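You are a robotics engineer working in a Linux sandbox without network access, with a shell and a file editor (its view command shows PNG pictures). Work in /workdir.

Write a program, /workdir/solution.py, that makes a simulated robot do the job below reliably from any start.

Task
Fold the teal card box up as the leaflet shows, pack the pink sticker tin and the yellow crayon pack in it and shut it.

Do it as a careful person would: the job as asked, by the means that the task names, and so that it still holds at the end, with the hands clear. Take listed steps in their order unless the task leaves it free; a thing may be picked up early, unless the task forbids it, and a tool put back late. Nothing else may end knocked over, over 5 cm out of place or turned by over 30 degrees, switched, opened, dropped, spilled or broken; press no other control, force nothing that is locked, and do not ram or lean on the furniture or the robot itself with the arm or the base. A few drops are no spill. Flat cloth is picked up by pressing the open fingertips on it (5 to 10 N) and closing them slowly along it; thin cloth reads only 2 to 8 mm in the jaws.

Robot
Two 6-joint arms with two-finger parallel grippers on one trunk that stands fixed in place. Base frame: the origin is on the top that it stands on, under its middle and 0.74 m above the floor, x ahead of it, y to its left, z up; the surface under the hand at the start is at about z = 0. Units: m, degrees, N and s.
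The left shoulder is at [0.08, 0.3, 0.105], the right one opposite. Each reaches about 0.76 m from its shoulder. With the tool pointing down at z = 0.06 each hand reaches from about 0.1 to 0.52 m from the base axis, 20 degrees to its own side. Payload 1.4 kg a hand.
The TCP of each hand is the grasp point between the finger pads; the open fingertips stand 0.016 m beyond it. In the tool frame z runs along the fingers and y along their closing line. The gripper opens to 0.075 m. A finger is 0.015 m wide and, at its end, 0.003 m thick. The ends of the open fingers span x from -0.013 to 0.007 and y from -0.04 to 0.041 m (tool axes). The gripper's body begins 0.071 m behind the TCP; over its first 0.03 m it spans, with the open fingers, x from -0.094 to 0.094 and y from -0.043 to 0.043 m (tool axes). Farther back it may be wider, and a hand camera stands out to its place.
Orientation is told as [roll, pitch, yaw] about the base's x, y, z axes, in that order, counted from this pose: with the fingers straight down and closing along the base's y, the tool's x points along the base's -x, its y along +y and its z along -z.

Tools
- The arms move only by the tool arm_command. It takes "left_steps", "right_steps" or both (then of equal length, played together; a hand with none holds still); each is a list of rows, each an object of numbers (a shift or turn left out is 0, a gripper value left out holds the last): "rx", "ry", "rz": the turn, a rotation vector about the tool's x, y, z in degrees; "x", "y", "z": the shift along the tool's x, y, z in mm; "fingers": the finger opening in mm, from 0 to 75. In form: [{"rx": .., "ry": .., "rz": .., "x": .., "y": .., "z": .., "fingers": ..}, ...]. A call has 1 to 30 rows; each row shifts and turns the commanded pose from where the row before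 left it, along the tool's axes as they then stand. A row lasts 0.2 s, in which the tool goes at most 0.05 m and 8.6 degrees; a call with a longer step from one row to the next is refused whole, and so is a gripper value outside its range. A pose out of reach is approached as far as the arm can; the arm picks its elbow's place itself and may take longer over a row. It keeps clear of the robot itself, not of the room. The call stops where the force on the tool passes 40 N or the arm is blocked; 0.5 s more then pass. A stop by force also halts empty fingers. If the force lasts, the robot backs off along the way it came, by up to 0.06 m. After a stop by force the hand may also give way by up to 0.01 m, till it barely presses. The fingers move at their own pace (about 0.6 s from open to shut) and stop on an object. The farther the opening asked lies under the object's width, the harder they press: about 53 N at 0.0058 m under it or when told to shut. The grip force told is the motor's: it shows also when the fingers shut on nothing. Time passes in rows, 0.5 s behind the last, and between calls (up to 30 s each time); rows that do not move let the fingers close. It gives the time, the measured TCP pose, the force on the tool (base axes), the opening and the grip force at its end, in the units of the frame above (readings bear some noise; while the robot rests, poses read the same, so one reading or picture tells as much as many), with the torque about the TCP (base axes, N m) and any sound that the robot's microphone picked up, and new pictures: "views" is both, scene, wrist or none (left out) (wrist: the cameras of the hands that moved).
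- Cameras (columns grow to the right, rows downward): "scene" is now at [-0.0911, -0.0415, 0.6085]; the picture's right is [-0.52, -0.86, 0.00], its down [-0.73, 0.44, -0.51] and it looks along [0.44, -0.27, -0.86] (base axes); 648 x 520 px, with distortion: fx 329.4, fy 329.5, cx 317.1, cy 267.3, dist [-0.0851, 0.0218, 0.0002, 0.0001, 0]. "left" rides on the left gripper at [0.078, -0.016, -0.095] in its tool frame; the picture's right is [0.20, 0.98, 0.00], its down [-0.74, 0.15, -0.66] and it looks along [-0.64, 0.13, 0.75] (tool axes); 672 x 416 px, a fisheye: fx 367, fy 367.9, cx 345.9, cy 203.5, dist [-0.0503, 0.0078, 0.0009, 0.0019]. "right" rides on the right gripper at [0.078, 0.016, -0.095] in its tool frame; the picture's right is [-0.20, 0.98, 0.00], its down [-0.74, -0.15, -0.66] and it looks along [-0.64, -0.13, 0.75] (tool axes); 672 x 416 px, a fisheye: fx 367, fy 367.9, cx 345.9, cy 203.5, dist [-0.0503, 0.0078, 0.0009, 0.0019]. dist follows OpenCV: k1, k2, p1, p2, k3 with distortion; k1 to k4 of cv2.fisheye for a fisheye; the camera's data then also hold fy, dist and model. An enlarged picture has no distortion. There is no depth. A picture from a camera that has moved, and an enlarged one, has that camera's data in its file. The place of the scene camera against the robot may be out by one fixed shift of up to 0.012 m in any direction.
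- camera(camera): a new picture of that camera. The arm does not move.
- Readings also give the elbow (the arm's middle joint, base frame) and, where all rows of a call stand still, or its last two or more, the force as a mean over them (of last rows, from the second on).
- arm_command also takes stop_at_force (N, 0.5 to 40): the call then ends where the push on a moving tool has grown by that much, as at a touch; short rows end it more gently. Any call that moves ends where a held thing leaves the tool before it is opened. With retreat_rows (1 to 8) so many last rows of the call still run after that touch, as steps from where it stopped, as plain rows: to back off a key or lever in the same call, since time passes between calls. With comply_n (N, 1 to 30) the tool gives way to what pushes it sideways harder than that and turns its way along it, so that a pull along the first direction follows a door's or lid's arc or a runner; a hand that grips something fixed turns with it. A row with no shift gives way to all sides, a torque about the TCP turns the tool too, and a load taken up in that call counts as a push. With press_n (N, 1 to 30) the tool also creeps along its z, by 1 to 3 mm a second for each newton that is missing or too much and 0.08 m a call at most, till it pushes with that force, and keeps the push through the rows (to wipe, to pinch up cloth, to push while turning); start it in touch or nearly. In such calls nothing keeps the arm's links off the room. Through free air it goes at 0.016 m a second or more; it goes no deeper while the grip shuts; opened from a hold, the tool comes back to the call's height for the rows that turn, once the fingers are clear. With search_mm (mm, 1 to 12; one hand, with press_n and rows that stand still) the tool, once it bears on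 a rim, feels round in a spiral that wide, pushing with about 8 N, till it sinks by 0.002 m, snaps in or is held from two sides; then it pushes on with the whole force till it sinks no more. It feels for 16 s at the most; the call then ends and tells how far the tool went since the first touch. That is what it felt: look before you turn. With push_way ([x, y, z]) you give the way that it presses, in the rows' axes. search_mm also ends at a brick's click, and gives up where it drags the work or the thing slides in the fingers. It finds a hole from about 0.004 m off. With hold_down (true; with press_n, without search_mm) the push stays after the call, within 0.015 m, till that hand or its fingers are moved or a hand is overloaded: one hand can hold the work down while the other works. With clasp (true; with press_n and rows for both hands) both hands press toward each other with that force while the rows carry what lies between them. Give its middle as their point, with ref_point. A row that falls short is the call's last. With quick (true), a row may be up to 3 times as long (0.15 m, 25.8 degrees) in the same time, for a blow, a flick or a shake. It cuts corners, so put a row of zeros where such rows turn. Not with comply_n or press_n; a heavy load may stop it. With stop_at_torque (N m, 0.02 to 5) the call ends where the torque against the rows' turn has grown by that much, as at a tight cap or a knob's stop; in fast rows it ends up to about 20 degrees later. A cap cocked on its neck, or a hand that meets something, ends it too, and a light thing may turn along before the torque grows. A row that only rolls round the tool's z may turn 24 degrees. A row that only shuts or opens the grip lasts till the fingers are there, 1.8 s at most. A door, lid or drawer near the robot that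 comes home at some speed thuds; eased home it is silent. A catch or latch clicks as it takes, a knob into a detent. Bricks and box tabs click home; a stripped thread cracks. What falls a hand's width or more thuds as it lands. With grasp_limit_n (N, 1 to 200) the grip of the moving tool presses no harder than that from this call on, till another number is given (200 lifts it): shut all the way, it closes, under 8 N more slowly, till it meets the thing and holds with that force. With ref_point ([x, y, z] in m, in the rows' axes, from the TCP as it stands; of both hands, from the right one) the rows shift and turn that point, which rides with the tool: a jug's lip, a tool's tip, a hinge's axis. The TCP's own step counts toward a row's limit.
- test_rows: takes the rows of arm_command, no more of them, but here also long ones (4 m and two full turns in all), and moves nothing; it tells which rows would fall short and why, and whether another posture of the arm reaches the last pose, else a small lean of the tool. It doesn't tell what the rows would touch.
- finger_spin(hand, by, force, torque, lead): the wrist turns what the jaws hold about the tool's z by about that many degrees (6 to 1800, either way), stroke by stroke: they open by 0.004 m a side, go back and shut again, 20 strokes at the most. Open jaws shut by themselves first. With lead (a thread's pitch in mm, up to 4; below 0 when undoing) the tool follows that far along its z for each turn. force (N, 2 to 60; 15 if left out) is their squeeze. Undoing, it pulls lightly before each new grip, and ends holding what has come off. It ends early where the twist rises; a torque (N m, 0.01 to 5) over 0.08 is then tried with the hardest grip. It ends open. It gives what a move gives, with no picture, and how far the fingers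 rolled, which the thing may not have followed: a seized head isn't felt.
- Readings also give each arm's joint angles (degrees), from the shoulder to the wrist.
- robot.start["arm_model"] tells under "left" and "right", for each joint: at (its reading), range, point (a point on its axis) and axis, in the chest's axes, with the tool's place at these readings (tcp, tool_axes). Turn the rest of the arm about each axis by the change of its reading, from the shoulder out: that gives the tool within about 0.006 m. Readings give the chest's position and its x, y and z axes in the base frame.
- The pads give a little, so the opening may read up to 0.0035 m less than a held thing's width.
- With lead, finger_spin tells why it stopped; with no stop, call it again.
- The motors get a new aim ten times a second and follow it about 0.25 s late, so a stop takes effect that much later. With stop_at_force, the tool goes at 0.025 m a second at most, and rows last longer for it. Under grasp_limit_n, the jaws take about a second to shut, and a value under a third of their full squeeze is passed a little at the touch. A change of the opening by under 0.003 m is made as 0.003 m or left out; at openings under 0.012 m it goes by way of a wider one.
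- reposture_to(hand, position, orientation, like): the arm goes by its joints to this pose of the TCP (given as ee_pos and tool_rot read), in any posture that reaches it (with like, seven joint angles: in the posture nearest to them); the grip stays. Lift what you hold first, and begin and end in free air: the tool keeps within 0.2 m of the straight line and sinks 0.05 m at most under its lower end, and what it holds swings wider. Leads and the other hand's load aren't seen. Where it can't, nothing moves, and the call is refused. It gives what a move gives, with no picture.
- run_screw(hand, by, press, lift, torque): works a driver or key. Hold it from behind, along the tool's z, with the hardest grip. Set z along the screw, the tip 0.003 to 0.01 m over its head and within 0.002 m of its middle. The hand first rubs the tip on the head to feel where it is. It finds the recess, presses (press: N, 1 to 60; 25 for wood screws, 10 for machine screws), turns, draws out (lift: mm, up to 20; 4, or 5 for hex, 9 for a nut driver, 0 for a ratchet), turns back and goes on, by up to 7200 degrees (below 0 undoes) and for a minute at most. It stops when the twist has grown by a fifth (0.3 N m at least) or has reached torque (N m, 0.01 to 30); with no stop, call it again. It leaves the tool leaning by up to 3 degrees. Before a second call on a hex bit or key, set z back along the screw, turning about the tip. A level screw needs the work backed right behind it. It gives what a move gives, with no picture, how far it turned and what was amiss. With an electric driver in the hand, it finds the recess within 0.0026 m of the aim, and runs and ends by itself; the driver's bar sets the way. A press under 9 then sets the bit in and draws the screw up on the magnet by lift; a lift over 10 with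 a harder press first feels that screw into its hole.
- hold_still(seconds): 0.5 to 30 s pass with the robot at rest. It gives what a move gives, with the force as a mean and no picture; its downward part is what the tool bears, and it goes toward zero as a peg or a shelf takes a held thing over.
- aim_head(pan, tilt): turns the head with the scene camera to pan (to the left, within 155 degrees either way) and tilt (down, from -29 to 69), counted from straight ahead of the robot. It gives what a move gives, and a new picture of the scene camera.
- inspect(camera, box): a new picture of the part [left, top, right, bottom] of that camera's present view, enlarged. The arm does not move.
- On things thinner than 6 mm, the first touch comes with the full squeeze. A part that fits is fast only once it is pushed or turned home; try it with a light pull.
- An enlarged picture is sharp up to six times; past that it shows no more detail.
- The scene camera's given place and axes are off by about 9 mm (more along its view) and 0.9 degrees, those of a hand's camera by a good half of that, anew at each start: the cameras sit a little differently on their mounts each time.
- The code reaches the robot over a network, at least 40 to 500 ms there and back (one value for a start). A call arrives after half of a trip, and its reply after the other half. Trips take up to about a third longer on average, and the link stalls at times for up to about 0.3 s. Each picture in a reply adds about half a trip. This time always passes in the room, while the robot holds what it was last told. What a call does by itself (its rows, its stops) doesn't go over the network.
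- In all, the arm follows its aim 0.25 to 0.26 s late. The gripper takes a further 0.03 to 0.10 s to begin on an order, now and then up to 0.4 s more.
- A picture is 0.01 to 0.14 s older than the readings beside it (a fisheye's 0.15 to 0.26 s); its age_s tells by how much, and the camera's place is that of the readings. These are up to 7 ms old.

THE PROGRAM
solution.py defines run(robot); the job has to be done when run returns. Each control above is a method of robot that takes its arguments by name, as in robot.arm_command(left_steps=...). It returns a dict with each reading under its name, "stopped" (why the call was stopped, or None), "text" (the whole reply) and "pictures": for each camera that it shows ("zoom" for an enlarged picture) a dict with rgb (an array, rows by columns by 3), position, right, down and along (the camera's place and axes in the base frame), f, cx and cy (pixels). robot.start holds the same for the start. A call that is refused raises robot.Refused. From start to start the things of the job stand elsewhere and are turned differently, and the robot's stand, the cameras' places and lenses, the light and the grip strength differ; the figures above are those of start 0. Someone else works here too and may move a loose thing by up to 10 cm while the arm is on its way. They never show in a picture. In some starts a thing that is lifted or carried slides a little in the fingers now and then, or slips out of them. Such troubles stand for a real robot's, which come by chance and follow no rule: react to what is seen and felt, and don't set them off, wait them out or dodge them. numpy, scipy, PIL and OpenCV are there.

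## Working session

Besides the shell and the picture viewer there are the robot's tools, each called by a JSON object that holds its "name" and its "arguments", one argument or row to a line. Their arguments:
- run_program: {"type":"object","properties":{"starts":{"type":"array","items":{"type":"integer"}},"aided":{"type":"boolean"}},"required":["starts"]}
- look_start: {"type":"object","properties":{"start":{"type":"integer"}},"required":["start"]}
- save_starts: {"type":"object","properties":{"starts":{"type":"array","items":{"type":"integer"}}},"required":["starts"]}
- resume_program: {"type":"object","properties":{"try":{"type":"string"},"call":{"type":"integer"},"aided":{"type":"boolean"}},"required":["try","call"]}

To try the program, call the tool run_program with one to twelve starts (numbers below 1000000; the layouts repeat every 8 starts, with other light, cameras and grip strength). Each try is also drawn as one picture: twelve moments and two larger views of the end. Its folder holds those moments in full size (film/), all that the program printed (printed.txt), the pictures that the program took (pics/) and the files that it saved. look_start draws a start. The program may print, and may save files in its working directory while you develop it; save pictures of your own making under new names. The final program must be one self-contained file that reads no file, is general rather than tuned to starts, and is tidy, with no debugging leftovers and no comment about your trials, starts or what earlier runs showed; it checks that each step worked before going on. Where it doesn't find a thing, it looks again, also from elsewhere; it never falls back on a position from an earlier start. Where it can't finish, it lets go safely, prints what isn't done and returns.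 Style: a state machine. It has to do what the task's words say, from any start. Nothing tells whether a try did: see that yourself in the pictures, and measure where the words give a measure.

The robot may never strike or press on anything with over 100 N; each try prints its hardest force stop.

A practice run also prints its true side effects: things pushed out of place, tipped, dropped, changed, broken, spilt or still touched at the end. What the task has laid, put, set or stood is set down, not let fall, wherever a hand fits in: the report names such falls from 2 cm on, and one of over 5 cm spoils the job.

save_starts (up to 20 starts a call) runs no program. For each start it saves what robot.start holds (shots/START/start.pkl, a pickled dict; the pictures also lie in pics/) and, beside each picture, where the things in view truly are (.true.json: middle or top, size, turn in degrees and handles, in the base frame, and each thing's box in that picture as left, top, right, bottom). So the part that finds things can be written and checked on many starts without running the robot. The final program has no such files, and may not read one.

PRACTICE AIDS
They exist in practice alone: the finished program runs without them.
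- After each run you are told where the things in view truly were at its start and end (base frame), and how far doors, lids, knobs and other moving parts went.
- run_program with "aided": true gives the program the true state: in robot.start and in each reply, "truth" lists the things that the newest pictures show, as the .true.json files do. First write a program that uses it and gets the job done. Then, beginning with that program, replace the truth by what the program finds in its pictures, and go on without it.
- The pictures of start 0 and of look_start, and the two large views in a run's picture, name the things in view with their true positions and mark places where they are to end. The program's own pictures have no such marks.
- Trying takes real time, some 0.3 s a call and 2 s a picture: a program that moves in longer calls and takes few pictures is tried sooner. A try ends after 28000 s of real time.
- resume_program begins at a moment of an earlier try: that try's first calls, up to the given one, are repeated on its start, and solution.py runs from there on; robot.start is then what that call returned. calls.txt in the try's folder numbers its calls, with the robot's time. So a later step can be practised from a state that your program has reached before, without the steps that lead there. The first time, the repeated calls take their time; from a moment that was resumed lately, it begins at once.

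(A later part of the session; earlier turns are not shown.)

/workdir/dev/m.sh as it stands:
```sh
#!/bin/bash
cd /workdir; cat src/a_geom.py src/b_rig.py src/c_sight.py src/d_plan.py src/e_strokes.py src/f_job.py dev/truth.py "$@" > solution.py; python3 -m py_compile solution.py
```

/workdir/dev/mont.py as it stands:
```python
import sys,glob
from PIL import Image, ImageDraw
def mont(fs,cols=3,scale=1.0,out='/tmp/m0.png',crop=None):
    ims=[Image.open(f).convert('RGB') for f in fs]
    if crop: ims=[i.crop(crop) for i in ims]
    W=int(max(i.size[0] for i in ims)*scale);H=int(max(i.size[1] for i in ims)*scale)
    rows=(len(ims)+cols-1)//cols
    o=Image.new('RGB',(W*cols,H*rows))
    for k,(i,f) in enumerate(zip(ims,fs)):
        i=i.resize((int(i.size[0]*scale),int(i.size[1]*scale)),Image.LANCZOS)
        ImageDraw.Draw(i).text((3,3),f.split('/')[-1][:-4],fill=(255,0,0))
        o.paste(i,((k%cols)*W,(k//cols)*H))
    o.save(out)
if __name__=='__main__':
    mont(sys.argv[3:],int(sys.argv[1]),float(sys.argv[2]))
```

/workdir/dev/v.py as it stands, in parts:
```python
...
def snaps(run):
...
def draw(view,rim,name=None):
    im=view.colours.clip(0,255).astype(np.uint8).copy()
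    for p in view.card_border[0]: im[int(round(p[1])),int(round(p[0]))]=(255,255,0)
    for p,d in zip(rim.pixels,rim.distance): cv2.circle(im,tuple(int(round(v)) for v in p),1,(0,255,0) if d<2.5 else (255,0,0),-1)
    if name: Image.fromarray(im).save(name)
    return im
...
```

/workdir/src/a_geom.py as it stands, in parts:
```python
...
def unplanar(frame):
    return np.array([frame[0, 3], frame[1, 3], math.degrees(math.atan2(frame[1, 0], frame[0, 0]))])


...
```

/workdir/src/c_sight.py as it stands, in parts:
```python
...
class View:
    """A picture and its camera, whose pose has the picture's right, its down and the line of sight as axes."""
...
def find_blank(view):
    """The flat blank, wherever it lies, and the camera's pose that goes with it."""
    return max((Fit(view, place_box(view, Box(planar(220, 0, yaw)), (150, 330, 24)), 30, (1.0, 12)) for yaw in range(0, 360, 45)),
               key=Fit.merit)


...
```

```bash
cd /workdir; cat src/c_sight.py
```

```text
# ---------------------------------------------------------------- pictures

TEAL_LEVEL, BLUR, FACING = 0.15, 0.8, 9.0


def disc(size):
    return cv2.getStructuringElement(cv2.MORPH_ELLIPSE, (size, size))


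class View:
    """A picture and its camera, whose pose has the picture's right, its down and the line of sight as axes."""

    def __init__(self, picture):
        self.pose = shift(*np.array(picture["position"]) * 1000)
        self.pose[:3, :3] = Rotation.from_matrix(np.c_[picture["right"], picture["down"], picture["along"]]).as_matrix()
        self.focal = np.array([picture["f"], picture.get("fy", picture["f"])])
        self.centre = np.array([picture["cx"], picture["cy"]])
        self.lens, self.fisheye = picture.get("dist", np.zeros(5)), picture.get("model") == "fisheye"
        self.colours = cv2.GaussianBlur(picture["rgb"].astype(np.float32), (0, 0), 0.8)
        self.size = np.array(self.colours.shape[1::-1])
        red, cool = self.colours[..., 0], self.colours[..., 1:].min(-1)
        self.teal = (cool - red) / (cool + red + 12)
        self.light = self.colours.mean(-1)
        bright = np.percentile(self.light, 85)
        dark = (self.light < 0.42 * bright) & (self.teal < TEAL_LEVEL)
        self.dark = cv2.morphologyEx(dark.astype(np.uint8), cv2.MORPH_OPEN, disc(7)) > 0
        self.blind, self.leaflet = self.dark.copy(), np.zeros_like(self.dark)

    def hide(self, centres, radii):
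        """Disregard what lies behind these balls."""
        mask = self.blind.astype(np.uint8)
        for centre, radius in zip(centres, radii):
            way = centre - self.pose[:3, 3]
            if unit(way) @ self.pose[:3, 2] > 0.2 and np.linalg.norm(way) > 1.3 * radius:
                aside = unit(cross(way, self.pose[:3, 0]))
                turns = np.linspace(0, 2 * np.pi, 12)[:, None]
                ring = centre + radius * (aside * np.cos(turns) + cross(unit(way), aside) * np.sin(turns))
                cv2.fillPoly(mask, [self.pixels(ring).astype(np.int32)], 1)
        self.blind = mask > 0

    def covered(self, points):
        """The mask of the hull of those points that lie before the camera."""
        points, mask = points[unit(points - self.pose[:3, 3]) @ self.pose[:3, 2] > 0.2], np.zeros(self.blind.shape, np.uint8)
        return (cv2.fillPoly(mask, [cv2.convexHull(self.pixels(points).astype(np.int32))], 1) if len(points) else mask) > 0

    def evidence(self, mask, unknown=False):
        """A function of points: 1 where the mask holds, -1 where it doesn't, 0 where that can't be seen."""
        layer = cv2.GaussianBlur(np.where(mask, 1, np.where(self.blind, 0, -1)).astype(np.float32) * ~np.asarray(unknown), (0, 0), 1.5)
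        return lambda points: self.sample(layer, self.pixels(points))

    def pixels(self, points, pose=None):
        x, y, z = np.moveaxis(carry(inverse(self.pose if pose is None else pose), points), -1, 0)
        radius, k = np.hypot(x, y) + 1e-9, self.lens
        angle = np.minimum(np.arctan2(radius, z), 1.4 if self.fisheye else 1.15)
        r = angle if self.fisheye else np.tan(angle)
        r = r * np.polyval([k[3], k[2], k[1], k[0], 1] if self.fisheye else [k[4], k[1], k[0], 1], r * r)
        return np.stack([x, y], -1) * (r / radius)[..., None] * self.focal + self.centre

    def rays(self, pixels):
        """Directions in the base frame."""
        flat = (np.asarray(pixels, float) - self.centre) / self.focal
        angles = np.linspace(0, 1.4 if self.fisheye else 1.15, 500)
        table = self.pixels(np.c_[np.sin(angles), 0 * angles, np.cos(angles)], np.eye(4))[:, 0]
        angle = np.interp(np.linalg.norm(flat, axis=-1), (table - self.centre[0]) / self.focal[0], angles)[..., None]
        return np.concatenate([unit(flat) * np.sin(angle), np.cos(angle)], -1) @ self.pose[:3, :3].T

    def on_level(self, pixels, height=0.0):
        rays = self.rays(pixels)
        return self.pose[:3, 3] + rays * ((height - self.pose[2, 3]) / np.minimum(rays[..., 2:], -1e-3))

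    def shows(self, pixels, margin=2):
        return ((pixels >= margin) & (pixels <= self.size - 1 - margin)).all(-1)

    def sample(self, layer, pixels, outside=False):
        column, row = np.moveaxis(np.clip(np.rint(pixels), 0, self.size - 1).astype(int), -1, 0)
        return np.where(self.shows(pixels), layer[row, column], outside)

    def border(self, score, level):
        """Points where the score falls through the level, and the directions in which it does; none beside the robot."""
        slope = np.stack([cv2.Sobel(cv2.GaussianBlur(score, (0, 0), 1.0), cv2.CV_32F, *order) for order in ((1, 0), (0, 1))], -1)
        points = []
        for step in (1, 0), (0, 1):
            here, there = score[:-1, :-1] - level, score[step[1]:, step[0]:][:self.size[1] - 1, :self.size[0] - 1] - level
            row, column = np.nonzero((here * there < 0) & (np.abs(slope[:-1, :-1, step[1]]) >= np.abs(slope[:-1, :-1, step[0]])))
            points.append(np.c_[column, row] + np.outer(here[row, column] / (here - there)[row, column], step))
        points = np.vstack(points)
        column, row = np.rint(points).astype(int).T
        outward = -unit(slope[row, column])
        kept = ~self.beside_dark(points, outward)
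        return points[kept], outward[kept]

    def beside_dark(self, pixels, outward):
        return self.sample(self.dark, pixels + 3 * outward, True) & self.sample(self.dark, pixels + 12 * outward, True)

    def card_border(self):
        points, outward = self.border(self.teal, TEAL_LEVEL)
        points = points + BLUR * outward
        return points, cKDTree(np.c_[points, FACING * outward])

    def nearest(self, pixels, outward):
        """For each point of a foreseen rim, the nearest point of the card's border that faces the same way, and how far off."""
        points, tree = self.card_border
        if not len(points):
            return pixels, np.full(len(pixels), 99.0)
        found = points[tree.query(np.c_[pixels, FACING * outward])[1]]
        distance = np.linalg.norm(found - pixels, axis=-1)
        return found, distance


# ---------------------------------------------------------------- the box in a picture

def along_outline(outline, spacing):
    """Points along an outline and the outward normals there."""
    points, normals = [], []
    for a, b in zip(outline, np.roll(outline, -1, 0)):
        count, normal = int(np.linalg.norm(b - a) / spacing), unit(np.array([b[1] - a[1], a[0] - b[0]]))
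        points += [a + (b - a) * (i + 0.5) / count for i in range(count)]
        normals += [normal * np.sign(cv2.contourArea(outline.astype(np.float32), True))] * count
    return np.array(points), np.array(normals)


def half_planes(outline):
    hull = ConvexHull(outline).equations
    return np.vstack([hull, np.tile(hull[0], (8 - len(hull), 1))])


NAMES = list(PANELS)
RIMS = [along_outline(OUTLINE[name], 4.5) for name in NAMES]
RIM_PANEL = np.repeat(np.arange(len(NAMES)), [len(points) for points, _ in RIMS])
RIM_POINT, RIM_NORMAL = (np.vstack(part) for part in zip(*RIMS))
SLOTS = [(way * x, -74.6, CARD) for x in range(34, 68, 4) for way in (1, -1)]
HALF_PLANES = np.array([half_planes(OUTLINE[name]) for name in NAMES])


def panel_frames(box):
    return np.array(list(box.frames().values()))


def on_panels(frames, panels, local):
    return np.einsum("nij,nj->ni", frames[panels, :3, :3], local) + frames[panels, :3, 3]


def first_hit(frames, eye, points, own):
    """How far behind each point its line of sight first meets a panel other than its own."""
    local_eye = np.einsum("pji,pj->pi", frames[:, :3, :3], eye - frames[:, :3, 3])
    way = (points - eye) @ frames[:, :3, :3]
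    part = (np.sign(local_eye[:, 2:]) * CARD / 2 - local_eye[:, 2:]) / (way[..., 2] + 1e-9)
    met = local_eye[:, None, :2] + part[..., None] * way[..., :2]
    inside = ((met @ HALF_PLANES[..., :2].swapaxes(1, 2) + HALF_PLANES[:, None, :, 2]).max(-1) < 0) & (part > 0)
    inside[own, np.arange(len(points))] = False
    return (np.where(inside, part, np.inf).min(0) - 1) * np.linalg.norm(points - eye, axis=-1)


def is_cut():
    """Which rim points lie on a cut edge, not on a crease."""
    frames = panel_frames(Box(np.eye(4)))
    beyond = on_panels(frames, RIM_PANEL, np.c_[RIM_POINT + 1.6 * RIM_NORMAL, np.zeros(len(RIM_POINT))])
    return np.isinf(first_hit(frames, 1e5 * UP, beyond, RIM_PANEL))


RIM_IS_CUT = is_cut()


class Rim:
    """The points of the box's rim at which this view should pass from teal to something else.

    A cut edge shows the card's pale core, so it gives two such lines where there is card behind it.
    """

    def __init__(self, view, box, pose=None, among=NAMES):
        pose = view.pose if pose is None else pose
        frames, eye = panel_frames(box), pose[:3, 3]
        chosen = np.isin(RIM_PANEL, [NAMES.index(name) for name in among])
        panels, normals = RIM_PANEL[chosen], RIM_NORMAL[chosen]
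        face = np.sign(dot(eye - frames[:, :3, 3], frames[:, :3, 2]))[panels]
        local = np.c_[RIM_POINT[chosen], face * CARD / 2]
        points = on_panels(frames, panels, local)
        out = on_panels(frames, panels, local + np.c_[normals, 0 * face]) - points
        sight, grain = unit(eye - points), np.linalg.norm(eye - points, axis=-1) / view.focal[0]
        along = cross(out, frames[panels, :3, 2])
        across = unit(cross(sight, along))
        across *= np.sign(dot(across, out))[:, None]
        core = np.maximum(-CARD * face * dot(across, frames[panels, :3, 2]), 0)
        deeper, inside, beyond = (first_hit(frames, eye, points + across * aside[:, None], panels)
                                  for aside in (-6 * grain, -2 * grain, core + 2.5 * grain))
        core_shows = RIM_IS_CUT[chosen] & (core > 1.6 * grain) & (beyond > 2.5) & (inside > -1.5)
        near = (core_shows | np.isinf(beyond)) & (inside > -1.5) & ((dot(across, out) > 0.13) | (np.isfinite(inside) & np.isfinite(deeper)))
        far = core_shows & np.isfinite(beyond)
        pixels = view.pixels(points, pose)
        tangent = view.pixels(points + along, pose) - pixels
        outward = unit(tangent[:, ::-1] * [1, -1])
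        outward *= np.sign(dot(outward, view.pixels(points + across, pose) - pixels))[:, None]
        long_enough = np.linalg.norm(tangent, axis=-1) * grain > 0.25
        near, far = near & long_enough, far & long_enough
        panels, local, outward = np.r_[panels[near], panels[far]], np.r_[local[near], local[far] * [1, 1, -1]], np.r_[outward[near], -outward[far]]
        pixels = view.pixels(on_panels(frames, panels, local), pose)
        slots = view.pixels(carry(box.place, SLOTS), pose)
        on_slot = np.linalg.norm(pixels[:, None] - slots, axis=-1).min(1) * grain.mean() < 5
        on_drawing = view.sample(view.leaflet, pixels) & (view.sample(view.teal, pixels + 4 * outward) > TEAL_LEVEL)
        kept = view.shows(pixels, 5) & ~(view.sample(view.blind, pixels - 4 * outward) | view.beside_dark(pixels, outward) | on_slot | on_drawing)
        self.panels, self.local, self.pixels, self.outward = panels[kept], local[kept], pixels[kept], outward[kept]
        self.found, self.distance = view.nearest(self.pixels, self.outward)

    def share(self, names=NAMES, within=2.5):
        """How many of these panels' points are in view, and which share of them is borne out."""
        mine = np.isin(self.panels, [NAMES.index(name) for name in names])
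        return mine.sum(), (self.distance[mine] < within).sum() / max(mine.sum(), 1)


def least_squares(errors, values, spreads, rounds=3):
    """Values that make errors(values) small, with the given spreads about zero; and their covariance."""
    prior = np.diag(1 / np.asarray(spreads, float) ** 2)
    for _ in range(rounds):
        now = errors(values)
        slopes = np.stack([errors(values + 0.01 * step) - now for step in np.eye(len(values))], 1) / 0.01
        weighted = slopes.T / (1 + (now / 1.5) ** 2)
        covariance = np.linalg.inv(weighted @ slopes + prior)
        values = values - covariance @ (weighted @ now + prior @ values)
    return values, covariance


def align(view, model, spreads, reaches, among=NAMES):
    """Fit the values of model(values) -> (box, camera pose) to the picture, looking ever less far for each rim point."""
    values = np.zeros(len(spreads))
    for reach in reaches:
        rim = Rim(view, *model(values), among)
        near = rim.distance < reach

        def errors(trial):
            box, pose = model(trial)
            pixels = view.pixels(on_panels(panel_frames(box), rim.panels[near], rim.local[near]), pose)
            return dot(pixels - rim.found[near], rim.outward[near]) / max(0.25 * reach, 1.0)

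        values, covariance = least_squares(errors, values, spreads, 2)
    return values, covariance, Rim(view, *model(values))


# ---------------------------------------------------------------- finding things

def best_place(evidence, points, weights, middle, reach, step):
    """The place within reach of middle (x, y, yaw) at which the weighted points agree best with the evidence,
    and that agreement, from -1 to 1."""
    middle, reach, step = (np.array(values, float) for values in (middle, reach, step))
    for _ in range(4):
        xs, ys, yaws = (m + s * np.arange(-(r // s), r // s + 1) for m, r, s in zip(middle, reach, step))
        grid = np.array([(x, y, 0) for x in xs for y in ys])
        scores = np.array([evidence(carry(spin("z", yaw), points) + grid[:, None]) @ weights for yaw in yaws])
        turn, spot = np.unravel_index(scores.argmax(), scores.shape)
        middle, reach, step = np.r_[grid[spot, :2], yaws[turn]], np.minimum(reach, 1.3 * step), step / 2.5
    return planar(*middle), scores.max() / np.abs(weights).sum()


NEAR, FAR = (24, 16, 11, 8, 6, 4, 3), (60, 45, 30, 20, 14, 10, 7, 5, 4, 3)


class Fit:
    """The box and the camera's pose, fitted to a picture. Each spread tells how far a value may stray; 0 holds it."""

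    def __init__(self, view, box, place=0, camera=(0, 0), folds=None, reaches=NEAR):
        folds = folds or {}
        spreads = np.r_[place, place, 0.4 * place, np.repeat(camera, 3), list(folds.values())]

        def model(free):
            values = np.zeros(len(spreads))
            values[spreads > 0] = free
            angles = {name: box.folds[name] + change for name, change in zip(folds, values[9:])}
            return box.changed(box.place @ planar(*values[:3]), angles), view.pose @ twist(values[3:9])

        free, covariance, self.rim = align(view, model, spreads[spreads > 0], reaches)
        self.box, self.pose = model(free)
        self.doubts = dict(zip(folds, np.sqrt(np.diag(covariance))[len(free) - len(folds):]))
        self.count, self.share = self.rim.share()

    def merit(self):
        return self.count * (self.share - 0.4)


def place_box(view, box, reach):
    """The box at the place near its own where most of its card falls on teal, and the least of the table beside it."""
< truncated lines 283-287 >
...e = np.vstack([inset(5, 0), inset(22, 4)]), inset(-12, 2)
    beside = beside[(beside[:, 2] < 5) & (Room(home.blocks(flat_too=True), None).distance(beside) > 6) & (Room(home.blocks(), None).distance(beside) > 40)]
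    evidence = view.evidence(cv2.morphologyEx((view.teal > 0.2).astype(np.uint8), cv2.MORPH_CLOSE, disc(5)) > 0)
    weights = np.r_[np.ones(len(card)), -np.ones(len(beside))]
    return box.changed(best_place(evidence, np.vstack([card, beside]), weights, unplanar(box.place), reach, (15, 15, 6))[0])


def places_near(view, box):
    """The box where it is thought to be, and at the likeliest places that it may have been moved to."""
    return [box] + [place_box(view, box.changed(box.place @ spin("z", turn)), (135, 135, 12)) for turn in (-30, 0, 30)]


def find_blank(view):
    """The flat blank, wherever it lies, and the camera's pose that goes with it."""
    return max((Fit(view, place_box(view, Box(planar(220, 0, yaw)), (150, 330, 24)), 30, (1.0, 12)) for yaw in range(0, 360, 45)),
               key=Fit.merit)


def seek_box(view, box, variants):
    """The box in whichever of these shapes fits the picture best, near its place or farther off."""
    return max((Fit(view, seed, 15, folds=dict.fromkeys(folds, 10.0)) for folds in variants for seed in places_near(view, box.changed(folds=folds))),
               key=Fit.merit).box


def family(name):
    """A panel and those that hang on it."""
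    return [name] + [member for child in NAMES if PANELS[child][0] == name for member in family(child)]


def bent(name, angle):
    """Creases' angles that turn a panel so far; the narrow wall top takes its part of the inner wall's turn."""
    if name != "inner wall":
        return {name: angle}
    top = np.interp(angle, [0, 30, 107, 180], [0, 3, 35, 90])
    return {"wall top": top, name: angle - top}


def shapes_of(name):
    """The ways that a crease may stand. The front wall is seen too little to be sought without what hangs on it."""
    if name == "front wall":
        return [{name: wall} | bent("inner wall", inner) for wall in np.arange(-2, 96, 4.0) for inner in np.arange(0, 184, 7.5)]
    return [bent(name, angle) for angle in np.arange(-66 if name.endswith("ear") else -6, 184 if name == "inner wall" else 122, 2.5)]


def scan_fold(view, box, name, inertia):
    """The box with this crease at the angle that the picture bears out best; inertia: the cost of a degree's change."""
    def merit(trial):
        rim = Rim(view, trial, among=family(name))
        mine = np.isin(rim.panels, [NAMES.index(panel) for panel in shapes[0]])
        fitting = np.clip(1.6 - rim.distance / 3, 0, 1) - 0.45
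        unforeseen = abs(sum(trial.folds.values()) - sum(box.folds.values()))
        return fitting[mine].sum() + np.maximum(fitting[~mine], 0).sum() * 0.7 - inertia * unforeseen

    shapes = shapes_of(name)
    return max([box] + [box.changed(folds=shape) for shape in shapes], key=merit)


CREASES = [name for name in NAMES if name != "base"]


def raised(box):
    return [name for name in CREASES if abs(box.folds[name]) > 4]


def follow(view, box, moved, loose, place=0, camera=(0, 0), reaches=NEAR):
    """Fit the box to a picture; the moved creases are sought anew, and so are the loose ones that don't agree with it."""
    fit = Fit(view, box, place, camera, reaches=reaches)
    given, doubted = view.pose, set(moved)
    for _ in range(2):
        box, view.pose = fit.box, fit.pose
        for name in loose:
            count, share = Rim(view, box, among=[name]).share(within=3.5)
            if name != "wall top" and (name in moved or count > 5 and share < 0.6):
                box = scan_fold(view, box, name, 0.03 if name in doubted else 0.07)
                doubted |= set(shapes_of(name)[0])
        moved, spreads = (), dict.fromkeys(raised(box), 2.0) | dict.fromkeys(doubted, 8.0)
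        fit = Fit(view, box, place, camera, {name: spreads[name] for name in loose if name in spreads}, (7, 5, 4, 3))
    view.pose = given
    return fit


SHEET = shift(0, -96, 0) @ spin("x", -26)
SHEET_CORNERS = carry(SHEET, [(u, 0, w) for u in (-215, 215) for w in (0, 300)])
SHEET_RIM = carry(SHEET, [(u, 0, w) for u in range(-180, 181, 30) for w in (10, 130, 260)])
DRAWINGS = [(u, w) for u in (-147, -50, 48, 151) for w in (142, 230)] + [(u + aside, 52) for u in (-100, 101) for aside in (-22, 22)]
MARGINS = ([(u, w) for u in (-200, -98, 0, 100, 202) for w in (120, 185, 280)] + [(u, 52) for u in (-185, -25, 0, 35, 170)]
           + [(u, w) for u in (-147, -50, 48, 151) for w in (98, 187)])
LOW_DRAWINGS = ([(-151, 59), (-111, 91), (-48, 67), (-49, 45), (-86, 17), (-150, 43)], [(64, 16), (138, 16), (138, 84), (64, 84)])


def find_leaflet(view, box):
    """The leaflet's place, by its drawings, or None."""
    evidence = view.evidence(view.teal > table_tint(view, box) + 0.13, view.covered(np.vstack(list(box.corners().values()))))
    spots = [(u, w + up) for u, w in DRAWINGS for up in (-12, 12)] + MARGINS
    weights = np.repeat([1.0, -0.7], [2 * len(DRAWINGS), len(MARGINS)])
    place, score = best_place(evidence, carry(SHEET, np.insert(spots, 1, 0, 1)), weights, (480, 0, -90), (200, 450, 60), (18, 18, 6))
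    if score < 0.4:
        return None
    rim, outward = map(np.vstack, zip(*(along_outline(np.array(drawing, float), 8) for drawing in LOW_DRAWINGS)))
    spots, weights = np.vstack([spots, rim - 3 * outward, rim + 3 * outward]), np.r_[weights, np.repeat([0.5, -0.5], len(rim))]
    return best_place(evidence, carry(SHEET, np.insert(spots, 1, 0, 1)), weights, unplanar(place), (18, 18, 6), (3, 3, 1))[0]


def table_tint(view, box):
    """The teal score of the table top beside the box."""
    pixels = view.pixels(carry(box.place, [(u, v, 0) for u in (-165, 165) for v in range(-200, 340, 10)]))
    tints = view.sample(view.teal, pixels)[~view.sample(view.blind, pixels, True)]
    return np.percentile(tints, 35) if len(tints) else -0.08


TABLE = np.array([360.0, 645.0])


def find_table(views, box, leaflet):
    """The table's middle, with x pointing to the wall behind the leaflet; it is warmer in colour than walls and floor."""
    tint, span = table_tint(views[0], box), np.arange(-1600, 1600, 8)
    cells = np.stack(np.meshgrid(span, span, [0], indexing="ij"), -1)[:, :, 0]
    seen = sum(view.evidence(np.abs(cv2.GaussianBlur(view.teal, (0, 0), 1.5) - tint) < 0.028,
                             view.blind | view.covered(carry(leaflet, SHEET_CORNERS)) | (view.teal > 0.1))(cells) for view in views)
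    rim, outward = along_outline(np.array(mirrored([TABLE * [1, -1], TABLE])), 40)
    aside = np.array([-60, -20, 20, 60])
    spots = np.insert((rim + aside[:, None, None] * outward).reshape(-1, 2), 2, 0, 1)
    return best_place(lambda points: seen[tuple(np.moveaxis(np.searchsorted(span[:-1], points[..., :2] - 4), -1, 0))], spots,
                      np.repeat(-np.sign(aside), len(rim)), (300, 0, unplanar(leaflet)[2] + 90), (240, 540, 32), (30, 30, 4))[0]


ITEMS = {"pink sticker tin": np.array([85.0, 54.0, 17.0]), "yellow crayon pack": np.array([100.0, 50.0, 16.0])}
CLEARLY = 3.0


def find_item(view, name, floor=0.0):
    """The place of the item, by its colour and outline, and by how many mm the outline misses; None if it is not in view."""
    red, green, blue = np.moveaxis(view.colours / (view.colours.sum(-1, keepdims=True) + 30), -1, 0)
    if name.startswith("pink"):
        own, coloured_from = (red + blue - 2 * green > 0.05) & (red > green), 12.0
    else:
        own, coloured_from = (red + green - 2 * blue > 0.24) & (red > green - 0.02), 0.0
    size, found = ITEMS[name], []
    top = along_outline(np.array(mirrored([(size[0] / 2, -size[1] / 2), size[:2] / 2])), 2)[0]
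    body = np.vstack([np.c_[top, np.full(len(top), floor + z)] for z in (coloured_from, size[2])])
    ways = np.array([(np.cos(turn), np.sin(turn)) for turn in np.radians(np.arange(0, 360, 10))]).T
    own = cv2.morphologyEx(cv2.morphologyEx(own.astype(np.uint8), cv2.MORPH_CLOSE, disc(5)), cv2.MORPH_OPEN, disc(5))
    for blob in cv2.findContours(own, cv2.RETR_EXTERNAL, cv2.CHAIN_APPROX_NONE)[0]:
        outline = view.on_level(blob[:, 0], floor + size[2])
        (x, y), (length, width), yaw = cv2.minAreaRect(outline[:, :2].astype(np.float32))
        if not 0.12 < length * width / (size[0] * size[1]) < 2.2 or math.hypot(x, y) > 780 or x < -80:
            continue
        guess, outermost = planar(x, y, yaw + 90 * (width > length)), blob[(blob[:, 0] @ ways).argmax(0), 0]
        cut = view.beside_dark(outermost, ways.T) | view.sample(view.blind & ~view.dark, outermost + 4 * ways.T, True)

        def errors(values):
            beyond = (view.pixels(carry(guess @ planar(*values), body)) @ ways).max(0) - dot(outermost, ways.T) - 0.5
            return np.where(cut, np.minimum(beyond, 0), beyond)

        values = least_squares(errors, np.zeros(3), [20, 20, 15], 8)[0]
        grain = np.linalg.norm(outline[0] - view.pose[:3, 3]) / view.focal[0]
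        miss = (np.percentile(np.abs(errors(values)), 80) - 0.5) * grain + 60 * max(cut.mean() - 0.3, 0)
        found.append((guess @ planar(*values), miss))
    return min(found, key=lambda fit: fit[1], default=None)


# ---------------------------------------------------------------- the eyes

FINGERTIPS = np.array([[5.0, -39.0, TIP], [5.0, 39.0, TIP]])


def find_fingertips(views, mount):
    """Pixels of the open fingers' tips: whatever passes behind them, they stay dark in all of the views."""
    light, tips = np.max([view.colours[..., 1] / np.percentile(view.light, 85) for view in views], 0), []
    for column, row in views[0].pixels(FINGERTIPS, mount).astype(int):
        patch = cv2.resize(light[row - 45:row + 60, column - 45:column + 45], None, fx=4, fy=4, interpolation=cv2.INTER_CUBIC)
        level = np.percentile(patch[-80:], 12) * 0.5 + np.percentile(patch[:80], 3) * 0.5
        _, labels, sizes, _ = cv2.connectedComponentsWithStats((patch < level).astype(np.uint8))
        rows, columns = np.nonzero(labels == 1 + sizes[1:, cv2.CC_STAT_AREA].argmax())
        tips.append((np.array([columns[rows < rows.min() + 12].mean(), rows.min()]) - 1.5) / 4 + [column - 45, row - 45])
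    return np.array(tips)


class Eyes:
    """The three cameras, and what has been found out about their mounts and about the arms' readings."""

    def __init__(self, rig):
        self.rig, self.whole, self.head_error, self.leaflet = rig, None, HOME, None
        self.mounts, self.offsets = {}, {hand: np.zeros(6) for hand in HANDS}

    def hide_arms(self, view, own=None):
        for arm in self.rig.arms.values():
            first = HAND_COUNT if arm is own else 0
            view.hide(balls(arm.hand, arm.joints()[None], arm.gap())[0, first:], BALL_RADII[first:] + 3)
        if self.leaflet is not None:
            view.leaflet = view.covered(carry(self.leaflet, SHEET_RIM))
        return view

    def from_head(self, picture):
        view = View(picture)
        view.pose = view.pose @ self.head_error
        return self.hide_arms(view)

    def scene(self, pan=None, tilt=62):
        """The head's whole view; with a pan, after turning it."""
        reply = self.rig.ask("camera", camera="scene") if pan is None else self.rig.ask("aim_head", pan=pan, tilt=tilt)
        self.whole = self.from_head(reply["pictures"]["scene"])
        return self.whole

    def close_up(self, points):
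        """The head's view of these points, enlarged."""
        pixels = self.whole.pixels(points)
        low, high = np.clip(pixels.min(0) - 16, 0, self.whole.size - 60), np.clip(pixels.max(0) + 16, 60, self.whole.size)
        return self.from_head(self.rig.ask("inspect", camera="scene", box=[int(v) for v in (*low, *high)])["pictures"]["zoom"])

    def wrist(self, arm):
        """The hand's view, once it has come to rest."""
        view = View(arm.stay(2, views="wrist")["pictures"][arm.hand])
        view.pose = arm.pose() @ self.mounts.setdefault(arm.hand, inverse(arm.reading()) @ view.pose)
        return self.hide_arms(view, arm)

    def set_mount(self, hand, views):
        """Find the hand's camera against its own open fingertips."""
        mount, tips = self.mounts[hand], find_fingertips(views, self.mounts[hand])

        def errors(values):
            return 2 * (views[0].pixels(FINGERTIPS, mount @ twist(values)) - tips).ravel()

        values = least_squares(errors, np.zeros(6), [0.4, 0.4, 0.4, 6, 6, 6], 8)[0]
        P("mount", hand, values[3:], errors(values))
        if np.abs(errors(values)).max() > 4 or np.abs(values).max() > 18:
            raise Hitch("the fingertips are not seen")
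        self.mounts[hand] = mount @ twist(values)

    def solve(self, shots):
        """Find the joints' offsets from (hand, read joints, camera pose by the head's reckoning); gives the frame that
        puts that reckoning right."""
        def errors(values):
            offsets = dict(zip(HANDS, values[3:].reshape(2, 6)))
            return np.concatenate([untwist(inverse(pose_at(hand, joints + offsets[hand])) @ planar(*values[:3]) @ pose
                                           @ inverse(self.mounts[hand])) / [0.6, 0.6, 0.6, 2, 2, 2] for hand, joints, pose in shots])

        values = np.zeros(15)
        for softness in 12, 4, 1:
            values = least_squares(lambda trial: errors(trial) / softness, values, [15, 15, 1.5] + [2.0] * 12)[0]
        self.offsets = dict(zip(HANDS, values[3:].reshape(2, 6)))
        self.forget()
        self.debug = ("solve", values, "rms", np.sqrt((errors(values).reshape(-1, 6) ** 2).mean(0)) * [0.6, 0.6, 0.6, 2, 2, 2])
        return planar(*values[:3])

    def forget(self):
        """Go back to the offsets that hold best everywhere."""
        for hand in HANDS:
            self.rig.offsets[hand][:] = self.offsets[hand]

    def register(self, arm, box, loose, needed):
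        """Set the arm's offsets to those that hold just here, by how its camera sees the box; gives the box as seen."""
        view = self.wrist(arm)
        fit = Fit(view, box, camera=(0.8, 6), folds={name: 1.5 for name in raised(box) if name in loose}, reaches=FAR[1:])
        if fit.count >= 30 and fit.share < 0.75:
            closer = follow(view, box, (), loose, camera=(0.8, 6), reaches=FAR[1:])
            P("   closer", fit.count, round(fit.share, 2), closer.count, round(closer.share, 2))
            fit = closer if closer.share > 0.85 and closer.merit() > fit.merit() + 15 else fit
        true = fit.pose @ inverse(self.mounts[arm.hand])
        error = true[:3, 3] - arm.pose()[:3, 3]
        if fit.count < 70 or fit.share < 0.8 or np.linalg.norm(error) > 8: P("   register", arm.hand, fit.count, round(fit.share, 2), error)
        if fit.count < 30 and not needed:
            return box
        if fit.count < 30 or fit.share < 0.62 or np.linalg.norm(error) > 22:
            raise Hitch("the box is not where it was seen")
        arm.offsets += joints_for(arm.hand, true) - arm.joints()
        return fit.box
```

```bash
cd /workdir; cat dev/seat.py; cat dev/multi.py; cat dev/v.py; ls runs/079_start31 runs/079_start31/pics | head -40; cat runs/085_start26/out.txt
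```

```text
import numpy as np, math
def run(robot):
    out=open('out.txt','w'); T={}; S={'click':0}
    def note(r,tag):
        for t in r.get('truth') or []: T[t['name'][14:]]=t
        fw,wt,iw=(T[n]['now'] for n in('front wall','wall top','inner wall')); s,c=lambda a:math.sin(math.radians(a)),lambda a:math.cos(math.radians(a))
        y=-(58*c(fw)+6.8*c(fw+wt)+59.5*c(fw+wt+iw)); z=58*s(fw)+6.8*s(fw+wt)+59.5*s(fw+wt+iw)
        h=r.get('heard'); S['click']+=bool(h and 'click' in str(h))
        print('%-14s fw %.1f wt %.1f iw %.1f  y %.1f z %.2f  gap %.1f gf %.0f FL %.0f FR %.0f zL %.1f ears %s tilt %s'%(tag,fw,wt,iw,y,z,r['right_finger_gap']*1e3,r['right_gripper_force'],r['left_ft_force'][2],r['right_ft_force'][2],r['left_ee_pos'][2]*1e3,[T[n]['now'] for n in('left front ear','right front ear') if n in T],T['']['tilt'] if '' in T else ''),h or '',r.get('stopped') or '',file=out,flush=True)
        S['r']=r
    from scipy.spatial.transform import Rotation
    def down(hand):
        R=Rotation.from_euler('xyz',S['r'][hand+'_tool_rot'],degrees=True).as_matrix()@np.diag([-1,1,-1.]); return [float(v) for v in np.array([0,0,-1.])@R]
    def push(f,n=11): note(robot.arm_command(left_steps=[{}]*0+[dict(x=0)]*n,press_n=f,hold_down=True,push_way=down('left')),'push %d'%f)
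    def grip(g,lim,n=3): note(robot.arm_command(right_steps=[dict(fingers=g)]*n,grasp_limit_n=lim),'grip %g %g'%(g,lim))
    def sink(hand,mm,n=2): note(robot.arm_command(**{hand+'_steps':[dict(zip('xyz',np.array(down(hand))*mm/n))]*n}),'sink %s %g'%(hand[0],mm))
    note(robot.start,'start')
    for line in EXP.split(';'):
        if not S['click']: eval(line)
# multi.py RUN:N:state[:stop] ... : build solution.py that resumes any of these
import sys,base64,subprocess
out='CASES=[\n'
for a in sys.argv[1:]:
    run,n,st,*stop=a.split(':')
    t=[float(l.split()[1]) for l in open('/workdir/runs/%s/calls.txt'%run) if l.split() and l.split()[0]==n][0]
    out+='(%r,%r,%r,%r),\n'%(t,base64.b64encode(open('/workdir/runs/%s/state_%s.pkl'%(run,n),'rb').read()).decode(),st,stop[0] if stop else None)
out+=''']
_run=run
def run(robot):
    global STATE,main
    t,STATE,st,stop=min(CASES,key=lambda c:abs(c[0]-robot.start['time_s']))
    P('CASE',t,robot.start['time_s'],st,stop)
    def main(b):
        if stop: setattr(b,stop,lambda:None)
        b.run(getattr(b,st))
    _run(robot)
'''
open('/tmp/x_multi.py','w').write(out)
subprocess.run(['/workdir/dev/m.sh','/tmp/x_multi.py'])
import sys,os,pickle,time; sys.path.insert(0,'/workdir'); os.chdir('/tmp')
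from solution import *
import solution
from PIL import Image
def snaps(run):
    out=[]
    if os.path.exists('/workdir/runs/%s/snaps.pkl'%run): L=pickle.load(open('/workdir/runs/%s/snaps.pkl'%run,'rb'))
    else:
        L=[]; f=open('/workdir/runs/%s/snaps2.pkl'%run,'rb')
        while f.peek(1):
            pics,r,T=pickle.load(f); L.append(({c:p|dict(rgb=cv2.imdecode(p['rgb'],1)) for c,p in pics.items()},r,T))
    for pics,r,T in L:
        for c,p in pics.items(): out.append((c,p,r,T))
    return out
def tbox(T):
    TRUTH.clear(); TRUTH.update(T); return true_box()
class FakeRig: pass
def reading(r,h):
    pose=shift(*np.array(r[h+'_ee_pos'])*1000); pose[:3,:3]=Rotation.from_euler('xyz',r[h+'_tool_rot'],degrees=True).as_matrix()@DOWN[:3,:3]; return pose
def draw(view,rim,name=None):
    im=view.colours.clip(0,255).astype(np.uint8).copy()
    for p in view.card_border[0]: im[int(round(p[1])),int(round(p[0]))]=(255,255,0)
    for p,d in zip(rim.pixels,rim.distance): cv2.circle(im,tuple(int(round(v)) for v in p),1,(0,255,0) if d<2.5 else (255,0,0),-1)
    if name: Image.fromarray(im).save(name)
    return im
def sheet(ims,cols,name='/tmp/m0.png',scale=1):
    h=max(i.shape[0] for i in ims); w=max(i.shape[1] for i in ims); S=np.zeros((h*((len(ims)+cols-1)//cols),w*cols,3),np.uint8)
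    for k,i in enumerate(ims): S[k//cols*h:k//cols*h+i.shape[0],k%cols*w:k%cols*w+i.shape[1]]=i
    Image.fromarray(cv2.resize(S,None,fx=scale,fy=scale,interpolation=cv2.INTER_AREA)).save(name)
def plot(x,y,w=200,h=150):
    im=np.full((h,w,3),255,np.uint8); cv2.rectangle(im,(0,0),(w-1,h-1),(0,0,0)); x0,x1=min(x),max(x); m=np.median(y); y0,y1=m-2.5,m+2.5
    X=lambda a:int(10+(a-x0)/(x1-x0+1e-9)*(w-20)); Y=lambda b:int(h-10-(b-y0)/(y1-y0)*(h-20))
    cv2.line(im,(X(0),0),(X(0),h),(200,200,200))
    for a,b in zip(x,y): cv2.circle(im,(X(a),Y(b)),2,(200,0,0),-1)
    cv2.putText(im,'x %.1f..%.1f y %.1f+-2.5'%(x0,x1,m),(3,12),0,.38,(0,0,200)); return im
def fake(run,n):
    """Bench with the state n of a run, and a rig that replays readings"""
    class R:
        class Refused(Exception): pass
    S=snaps(run); R.start=S[0][2]; rig=Rig(R); b=Job(rig)
    d=pickle.load(open('/workdir/runs/%s/state_%d.pkl'%(run,n),'rb')); e=b.eyes; e.head_error,e.mounts,e.offsets=d['head'],d['mounts'],d['offsets']; e.forget()
    b.box=Box(*d['box']); b.leaflet,b.table,b.items=d['leaflet'],d['table'] if 'table' in d else planar(310,-60,1),d['items']; e.leaflet=b.leaflet; b.loose=d.get('loose',CREASES); b.packed=d.get('packed',{})
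    return b,S
def view_of(b,snap):
    c,p,r,T=snap; b.rig.reply=r; e=b.eyes
    if c in HANDS:
        v=View(p); arm=b.rig.arms[c]; v.pose=arm.pose()@e.mounts[c]; return e.hide_arms(v,arm)
    return e.from_head(p)
def why(b,st,place=None):
    place=b.box.place if place is None else place
    sc,h,se,holds=st.best(place,b.around,-200)
    i=se; se=st.settings[i]; box=st.box.changed(place)
    room=b.around.including(box.blocks(st.touched)); J=joints_for(h,st.key_poses(place)[i])
    print('score %.1f'%sc,h,se if np.ndim(se[0])<1 else '','cost %.1f'%st.costs[i],'clear',room.clearance(h,J,st.gap,True),'jroom',room.joint_room(h,J))
    W=room.covers(h,J,st.gap).astype(np.float32)
    print('  swept links',st.clear_of_swept(carry(inverse(place),W[None,:,0]),IS_LINK))
    for hold,p in zip(st.holds,holds):
        r2=b.around.including(st.in_the_way(hold,box)); j=joints_for(OTHER[h],p); k=np.abs(place@hold.poses-p).max((1,2)).argmin()
        print('  hold cost %.1f'%hold.costs[k],'clear',r2.clearance(OTHER[h],j,hold.gap,True),'apart',arms_apart(W[hold.span],r2.covers(OTHER[h],j,hold.gap)[0]))
    return J
def top(b,boxes=(),s=0.3):
    im=np.full((int(1000*s),int(1600*s),3),255,np.uint8); px=lambda p:np.c_[(800-np.asarray(p)[:,1])*s,(850-np.asarray(p)[:,0])*s].astype(np.int32)
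    rect=lambda F,a,c:carry(F,[(-a,-c,0),(a,-c,0),(a,c,0),(-a,c,0)])
    cv2.fillPoly(im,[px(rect(b.table,*TABLE))],(235,225,205))
    for F,h in b.around.blocks[:2]:
        cv2.polylines(im,[cv2.convexHull(px(carry(F,h*np.array(list(itertools.product((-1,1),repeat=3))))))],True,(90,90,90))
    for h in HANDS: cv2.fillPoly(im,[px(rect(shift(*FOOT[h]),*FOOT_PLATE[:2]))],(60,60,60))
    cv2.circle(im,tuple(int(v) for v in px([[0,0]])[0]),int(42*s),(60,60,60),-1)
    for c in b.box.corners().values(): cv2.fillPoly(im,[px(c)],(60,160,160)); cv2.polylines(im,[px(c)],True,(0,80,80))
    for o in boxes:
        for c in o.corners().values(): cv2.polylines(im,[px(c)],True,(200,0,0))
    for n,p in b.items.items(): cv2.fillPoly(im,[px(rect(p,*ITEMS[n][:2]/2))],(240,120,170) if 'pink' in n else (230,190,0))
    return im
def layout(l):
    import glob; run='060_start%d'%l; n=min(int(f.split('_')[-1][:-4]) for f in glob.glob('/workdir/runs/%s/state_*.pkl'%run)); b,SN=fake(run,n); T={}
    for s in SN[:8]: T.update(s[3])
    b.items={k:planar(T[k]['centre'][0]*1000,T[k]['centre'][1]*1000,T[k]['yaw']) for k in ITEMS}
    return b
runs/079_start31:
calls.txt
film
film.png
looks.pkl
out.txt
pics
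printed.txt
snaps2.pkl
solution.py

runs/079_start31/pics:
000_left.json
000_left.png
000_right.json
000_right.png
000_scene.json
000_scene.png
001_scene.json
001_scene.png
002_scene.json
002_scene.png
003_scene.json
003_scene.png
004_scene.json
004_scene.png
005_scene.json
005_scene.png
006_scene.json
006_scene.png
007_scene.json
007_scene.png
008_scene.json
008_scene.png
009_scene.json
009_scene.png
010_scene.json
010_scene.png
011_scene.json
011_scene.png
start          fw 90.5 wt 58.9 iw 120.6  y 6.4 z 1.96  gap 8.5 gf 30 FL 20 FR 2 zL 77.5 ears [90.0] tilt 1  
push 5         fw 90.5 wt 59.0 iw 120.5  y 6.4 z 1.95  gap 8.5 gf 31 FL 8 FR 2 zL 78.3 ears [90.0] tilt 0  
grip 14 200    fw 90.3 wt 56.1 iw 119.0  y 10.7 z 2.45  gap 12.4 gf 2 FL 8 FR 0 zL 78.5 ears [89.8] tilt 0  
grip 8.8 200   fw 90.5 wt 59.0 iw 120.2  y 6.7 z 1.95  gap 9.2 gf 6 FL 6 FR 0 zL 78.4 ears [90.0] tilt 0  stopped in row 3 (right hand): the held thing left the tool; the commanded pose is now the measured one
push 30        fw 90.0 wt 69.1 iw 110.9  y 6.4 z 0.93  gap 9.2 gf 6 FL 29 FR 0 zL 71.9 ears [89.6] tilt 0  
sink l 2.5     fw 90.0 wt 70.4 iw 109.7  y 6.3 z 0.78  gap 9.2 gf 7 FL 35 FR 0 zL 71.3 ears [89.6] tilt 0  
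sink r 5       fw 89.7 wt 80.3 iw 100.0  y 6.4 z -0.32  gap 9.4 gf 7 FL 32 FR 8 zL 70.6 ears [89.6] tilt 0 click, click 
```

```bash
cd /workdir; python3 dev/mont.py 2 0.9 runs/079_start31/pics/00[1-4]_scene.png; cat > /tmp/s31.py <<'EOF'
from v import *
S=snaps('079_start31')
for c,p,r,T in S[:4]:
    v=View(p); t=time.time(); f=find_blank(v); print(c,f.count,round(f.share,2),unplanar(f.box.place),T.get('teal card box',{}).get('centre'),T.get('teal card box',{}).get('yaw'),time.time()-t)
    draw(v,f.rim,'/tmp/s31_%d.png'%r['call'])
EOF
dev/m.sh dev/full.py; dev/py.sh /tmp/s31.py; cat dev/py.sh dev/m.sh dev/full.py
```

```text
scene 321 0.95 [ 272.4 -210.5   52.8] [0.261, -0.219, 0.002] 52.0 1.511169195175171
scene 147 0.49 [ 127.5 -134.9 -123.8] [0.261, -0.219, 0.002] 52.0 1.4758274555206299
scene 341 0.56 [ 351.1 -292.8   54.1] [0.261, -0.219, 0.002] 52.0 1.479795217514038
scene 345 0.55 [ 346.8 -263.    52.9] [0.261, -0.219, 0.002] 52.0 1.40177583694458
#!/bin/bash
PYTHONPATH=$PYTHONPATH:/workdir/dev python3 "$@"
#!/bin/bash
cd /workdir; cat src/a_geom.py src/b_rig.py src/c_sight.py src/d_plan.py src/e_strokes.py src/f_job.py dev/truth.py "$@" > solution.py; python3 -m py_compile solution.py
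def main(b): b.run(b.get_ready)
```

View /tmp/m0.png

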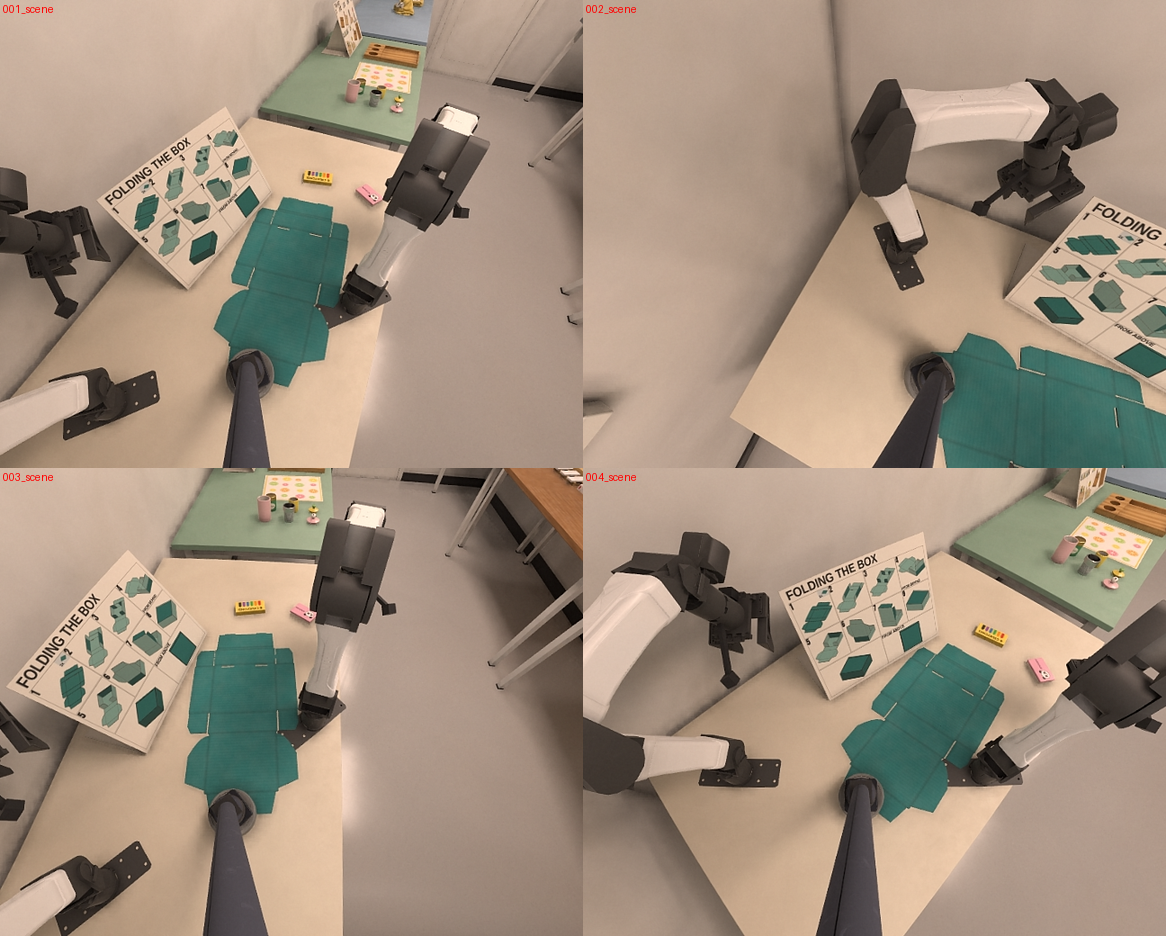

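```bash
cd /workdir; head -20 runs/079_start31/out.txt; sort runs/079_start31/printed.txt | uniq -c; head -30 runs/079_start31/calls.txt | cut -c1-150; sed -n 278,290p src/c_sight.py
```

```text
HITCH get_ready the blank is not in view
HITCH get_ready the blank is not in view
HITCH get_ready the blank is not in view
HITCH get_ready the blank is not in view
HITCH get_ready the blank is not in view
HITCH get_ready the blank is not in view
HITCH get_ready the blank is not in view
HITCH get_ready the blank is not in view
HITCH get_ready the blank is not in view
HITCH get_ready the blank is not in view
HITCH get_ready the blank is not in view
HITCH get_ready the blank is not in view
HITCH get_ready the blank is not in view
HITCH get_ready the blank is not in view
HITCH get_ready the blank is not in view
HITCH get_ready the blank is not in view
HITCH get_ready the blank is not in view
HITCH get_ready the blank is not in view
HITCH get_ready the blank is not in view
HITCH get_ready the blank is not in view
      1 Not done: get ready, make room, fold sides, turn ears, raise front wall, roll inner wall, crease lid parts, raise back wall, pack, shut
     41 get_ready: the blank is not in view
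1 0.1 s camera
2 2.3 s aim_head
3 4.8 s aim_head
4 6.4 s aim_head
5 12.8 s camera
6 14.7 s aim_head
7 17.2 s aim_head
8 19.0 s aim_head
9 25.7 s camera
10 27.7 s aim_head
11 30.1 s aim_head
12 31.9 s aim_head
13 38.4 s camera
14 40.4 s aim_head
15 42.9 s aim_head
16 44.5 s aim_head
17 50.9 s camera
18 52.9 s aim_head
19 55.3 s aim_head
20 57.0 s aim_head
21 63.2 s camera
22 65.2 s aim_head
23 67.6 s aim_head
24 69.2 s aim_head
25 75.3 s camera
26 77.4 s aim_head
27 79.8 s aim_head
28 81.5 s aim_head
29 87.3 s camera
30 89.2 s aim_head
        return self.count * (self.share - 0.4)


def place_box(view, box, reach):
    """The box at the place near its own where most of its card falls on teal, and the least of the table beside it."""
    def inset(depth, start):
        return on_panels(panel_frames(home), RIM_PANEL, np.c_[RIM_POINT - depth * RIM_NORMAL, 0 * RIM_PANEL])[RIM_IS_CUT][start::8]

    home = box.changed(HOME)
    card, beside = np.vstack([inset(5, 0), inset(22, 4)]), inset(-12, 2)
    beside = beside[(beside[:, 2] < 5) & (Room(home.blocks(flat_too=True), None).distance(beside) > 6) & (Room(home.blocks(), None).distance(beside) > 40)]
    evidence = view.evidence(cv2.morphologyEx((view.teal > 0.2).astype(np.uint8), cv2.MORPH_CLOSE, disc(5)) > 0)
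    weights = np.r_[np.ones(len(card)), -np.ones(len(beside))]
```

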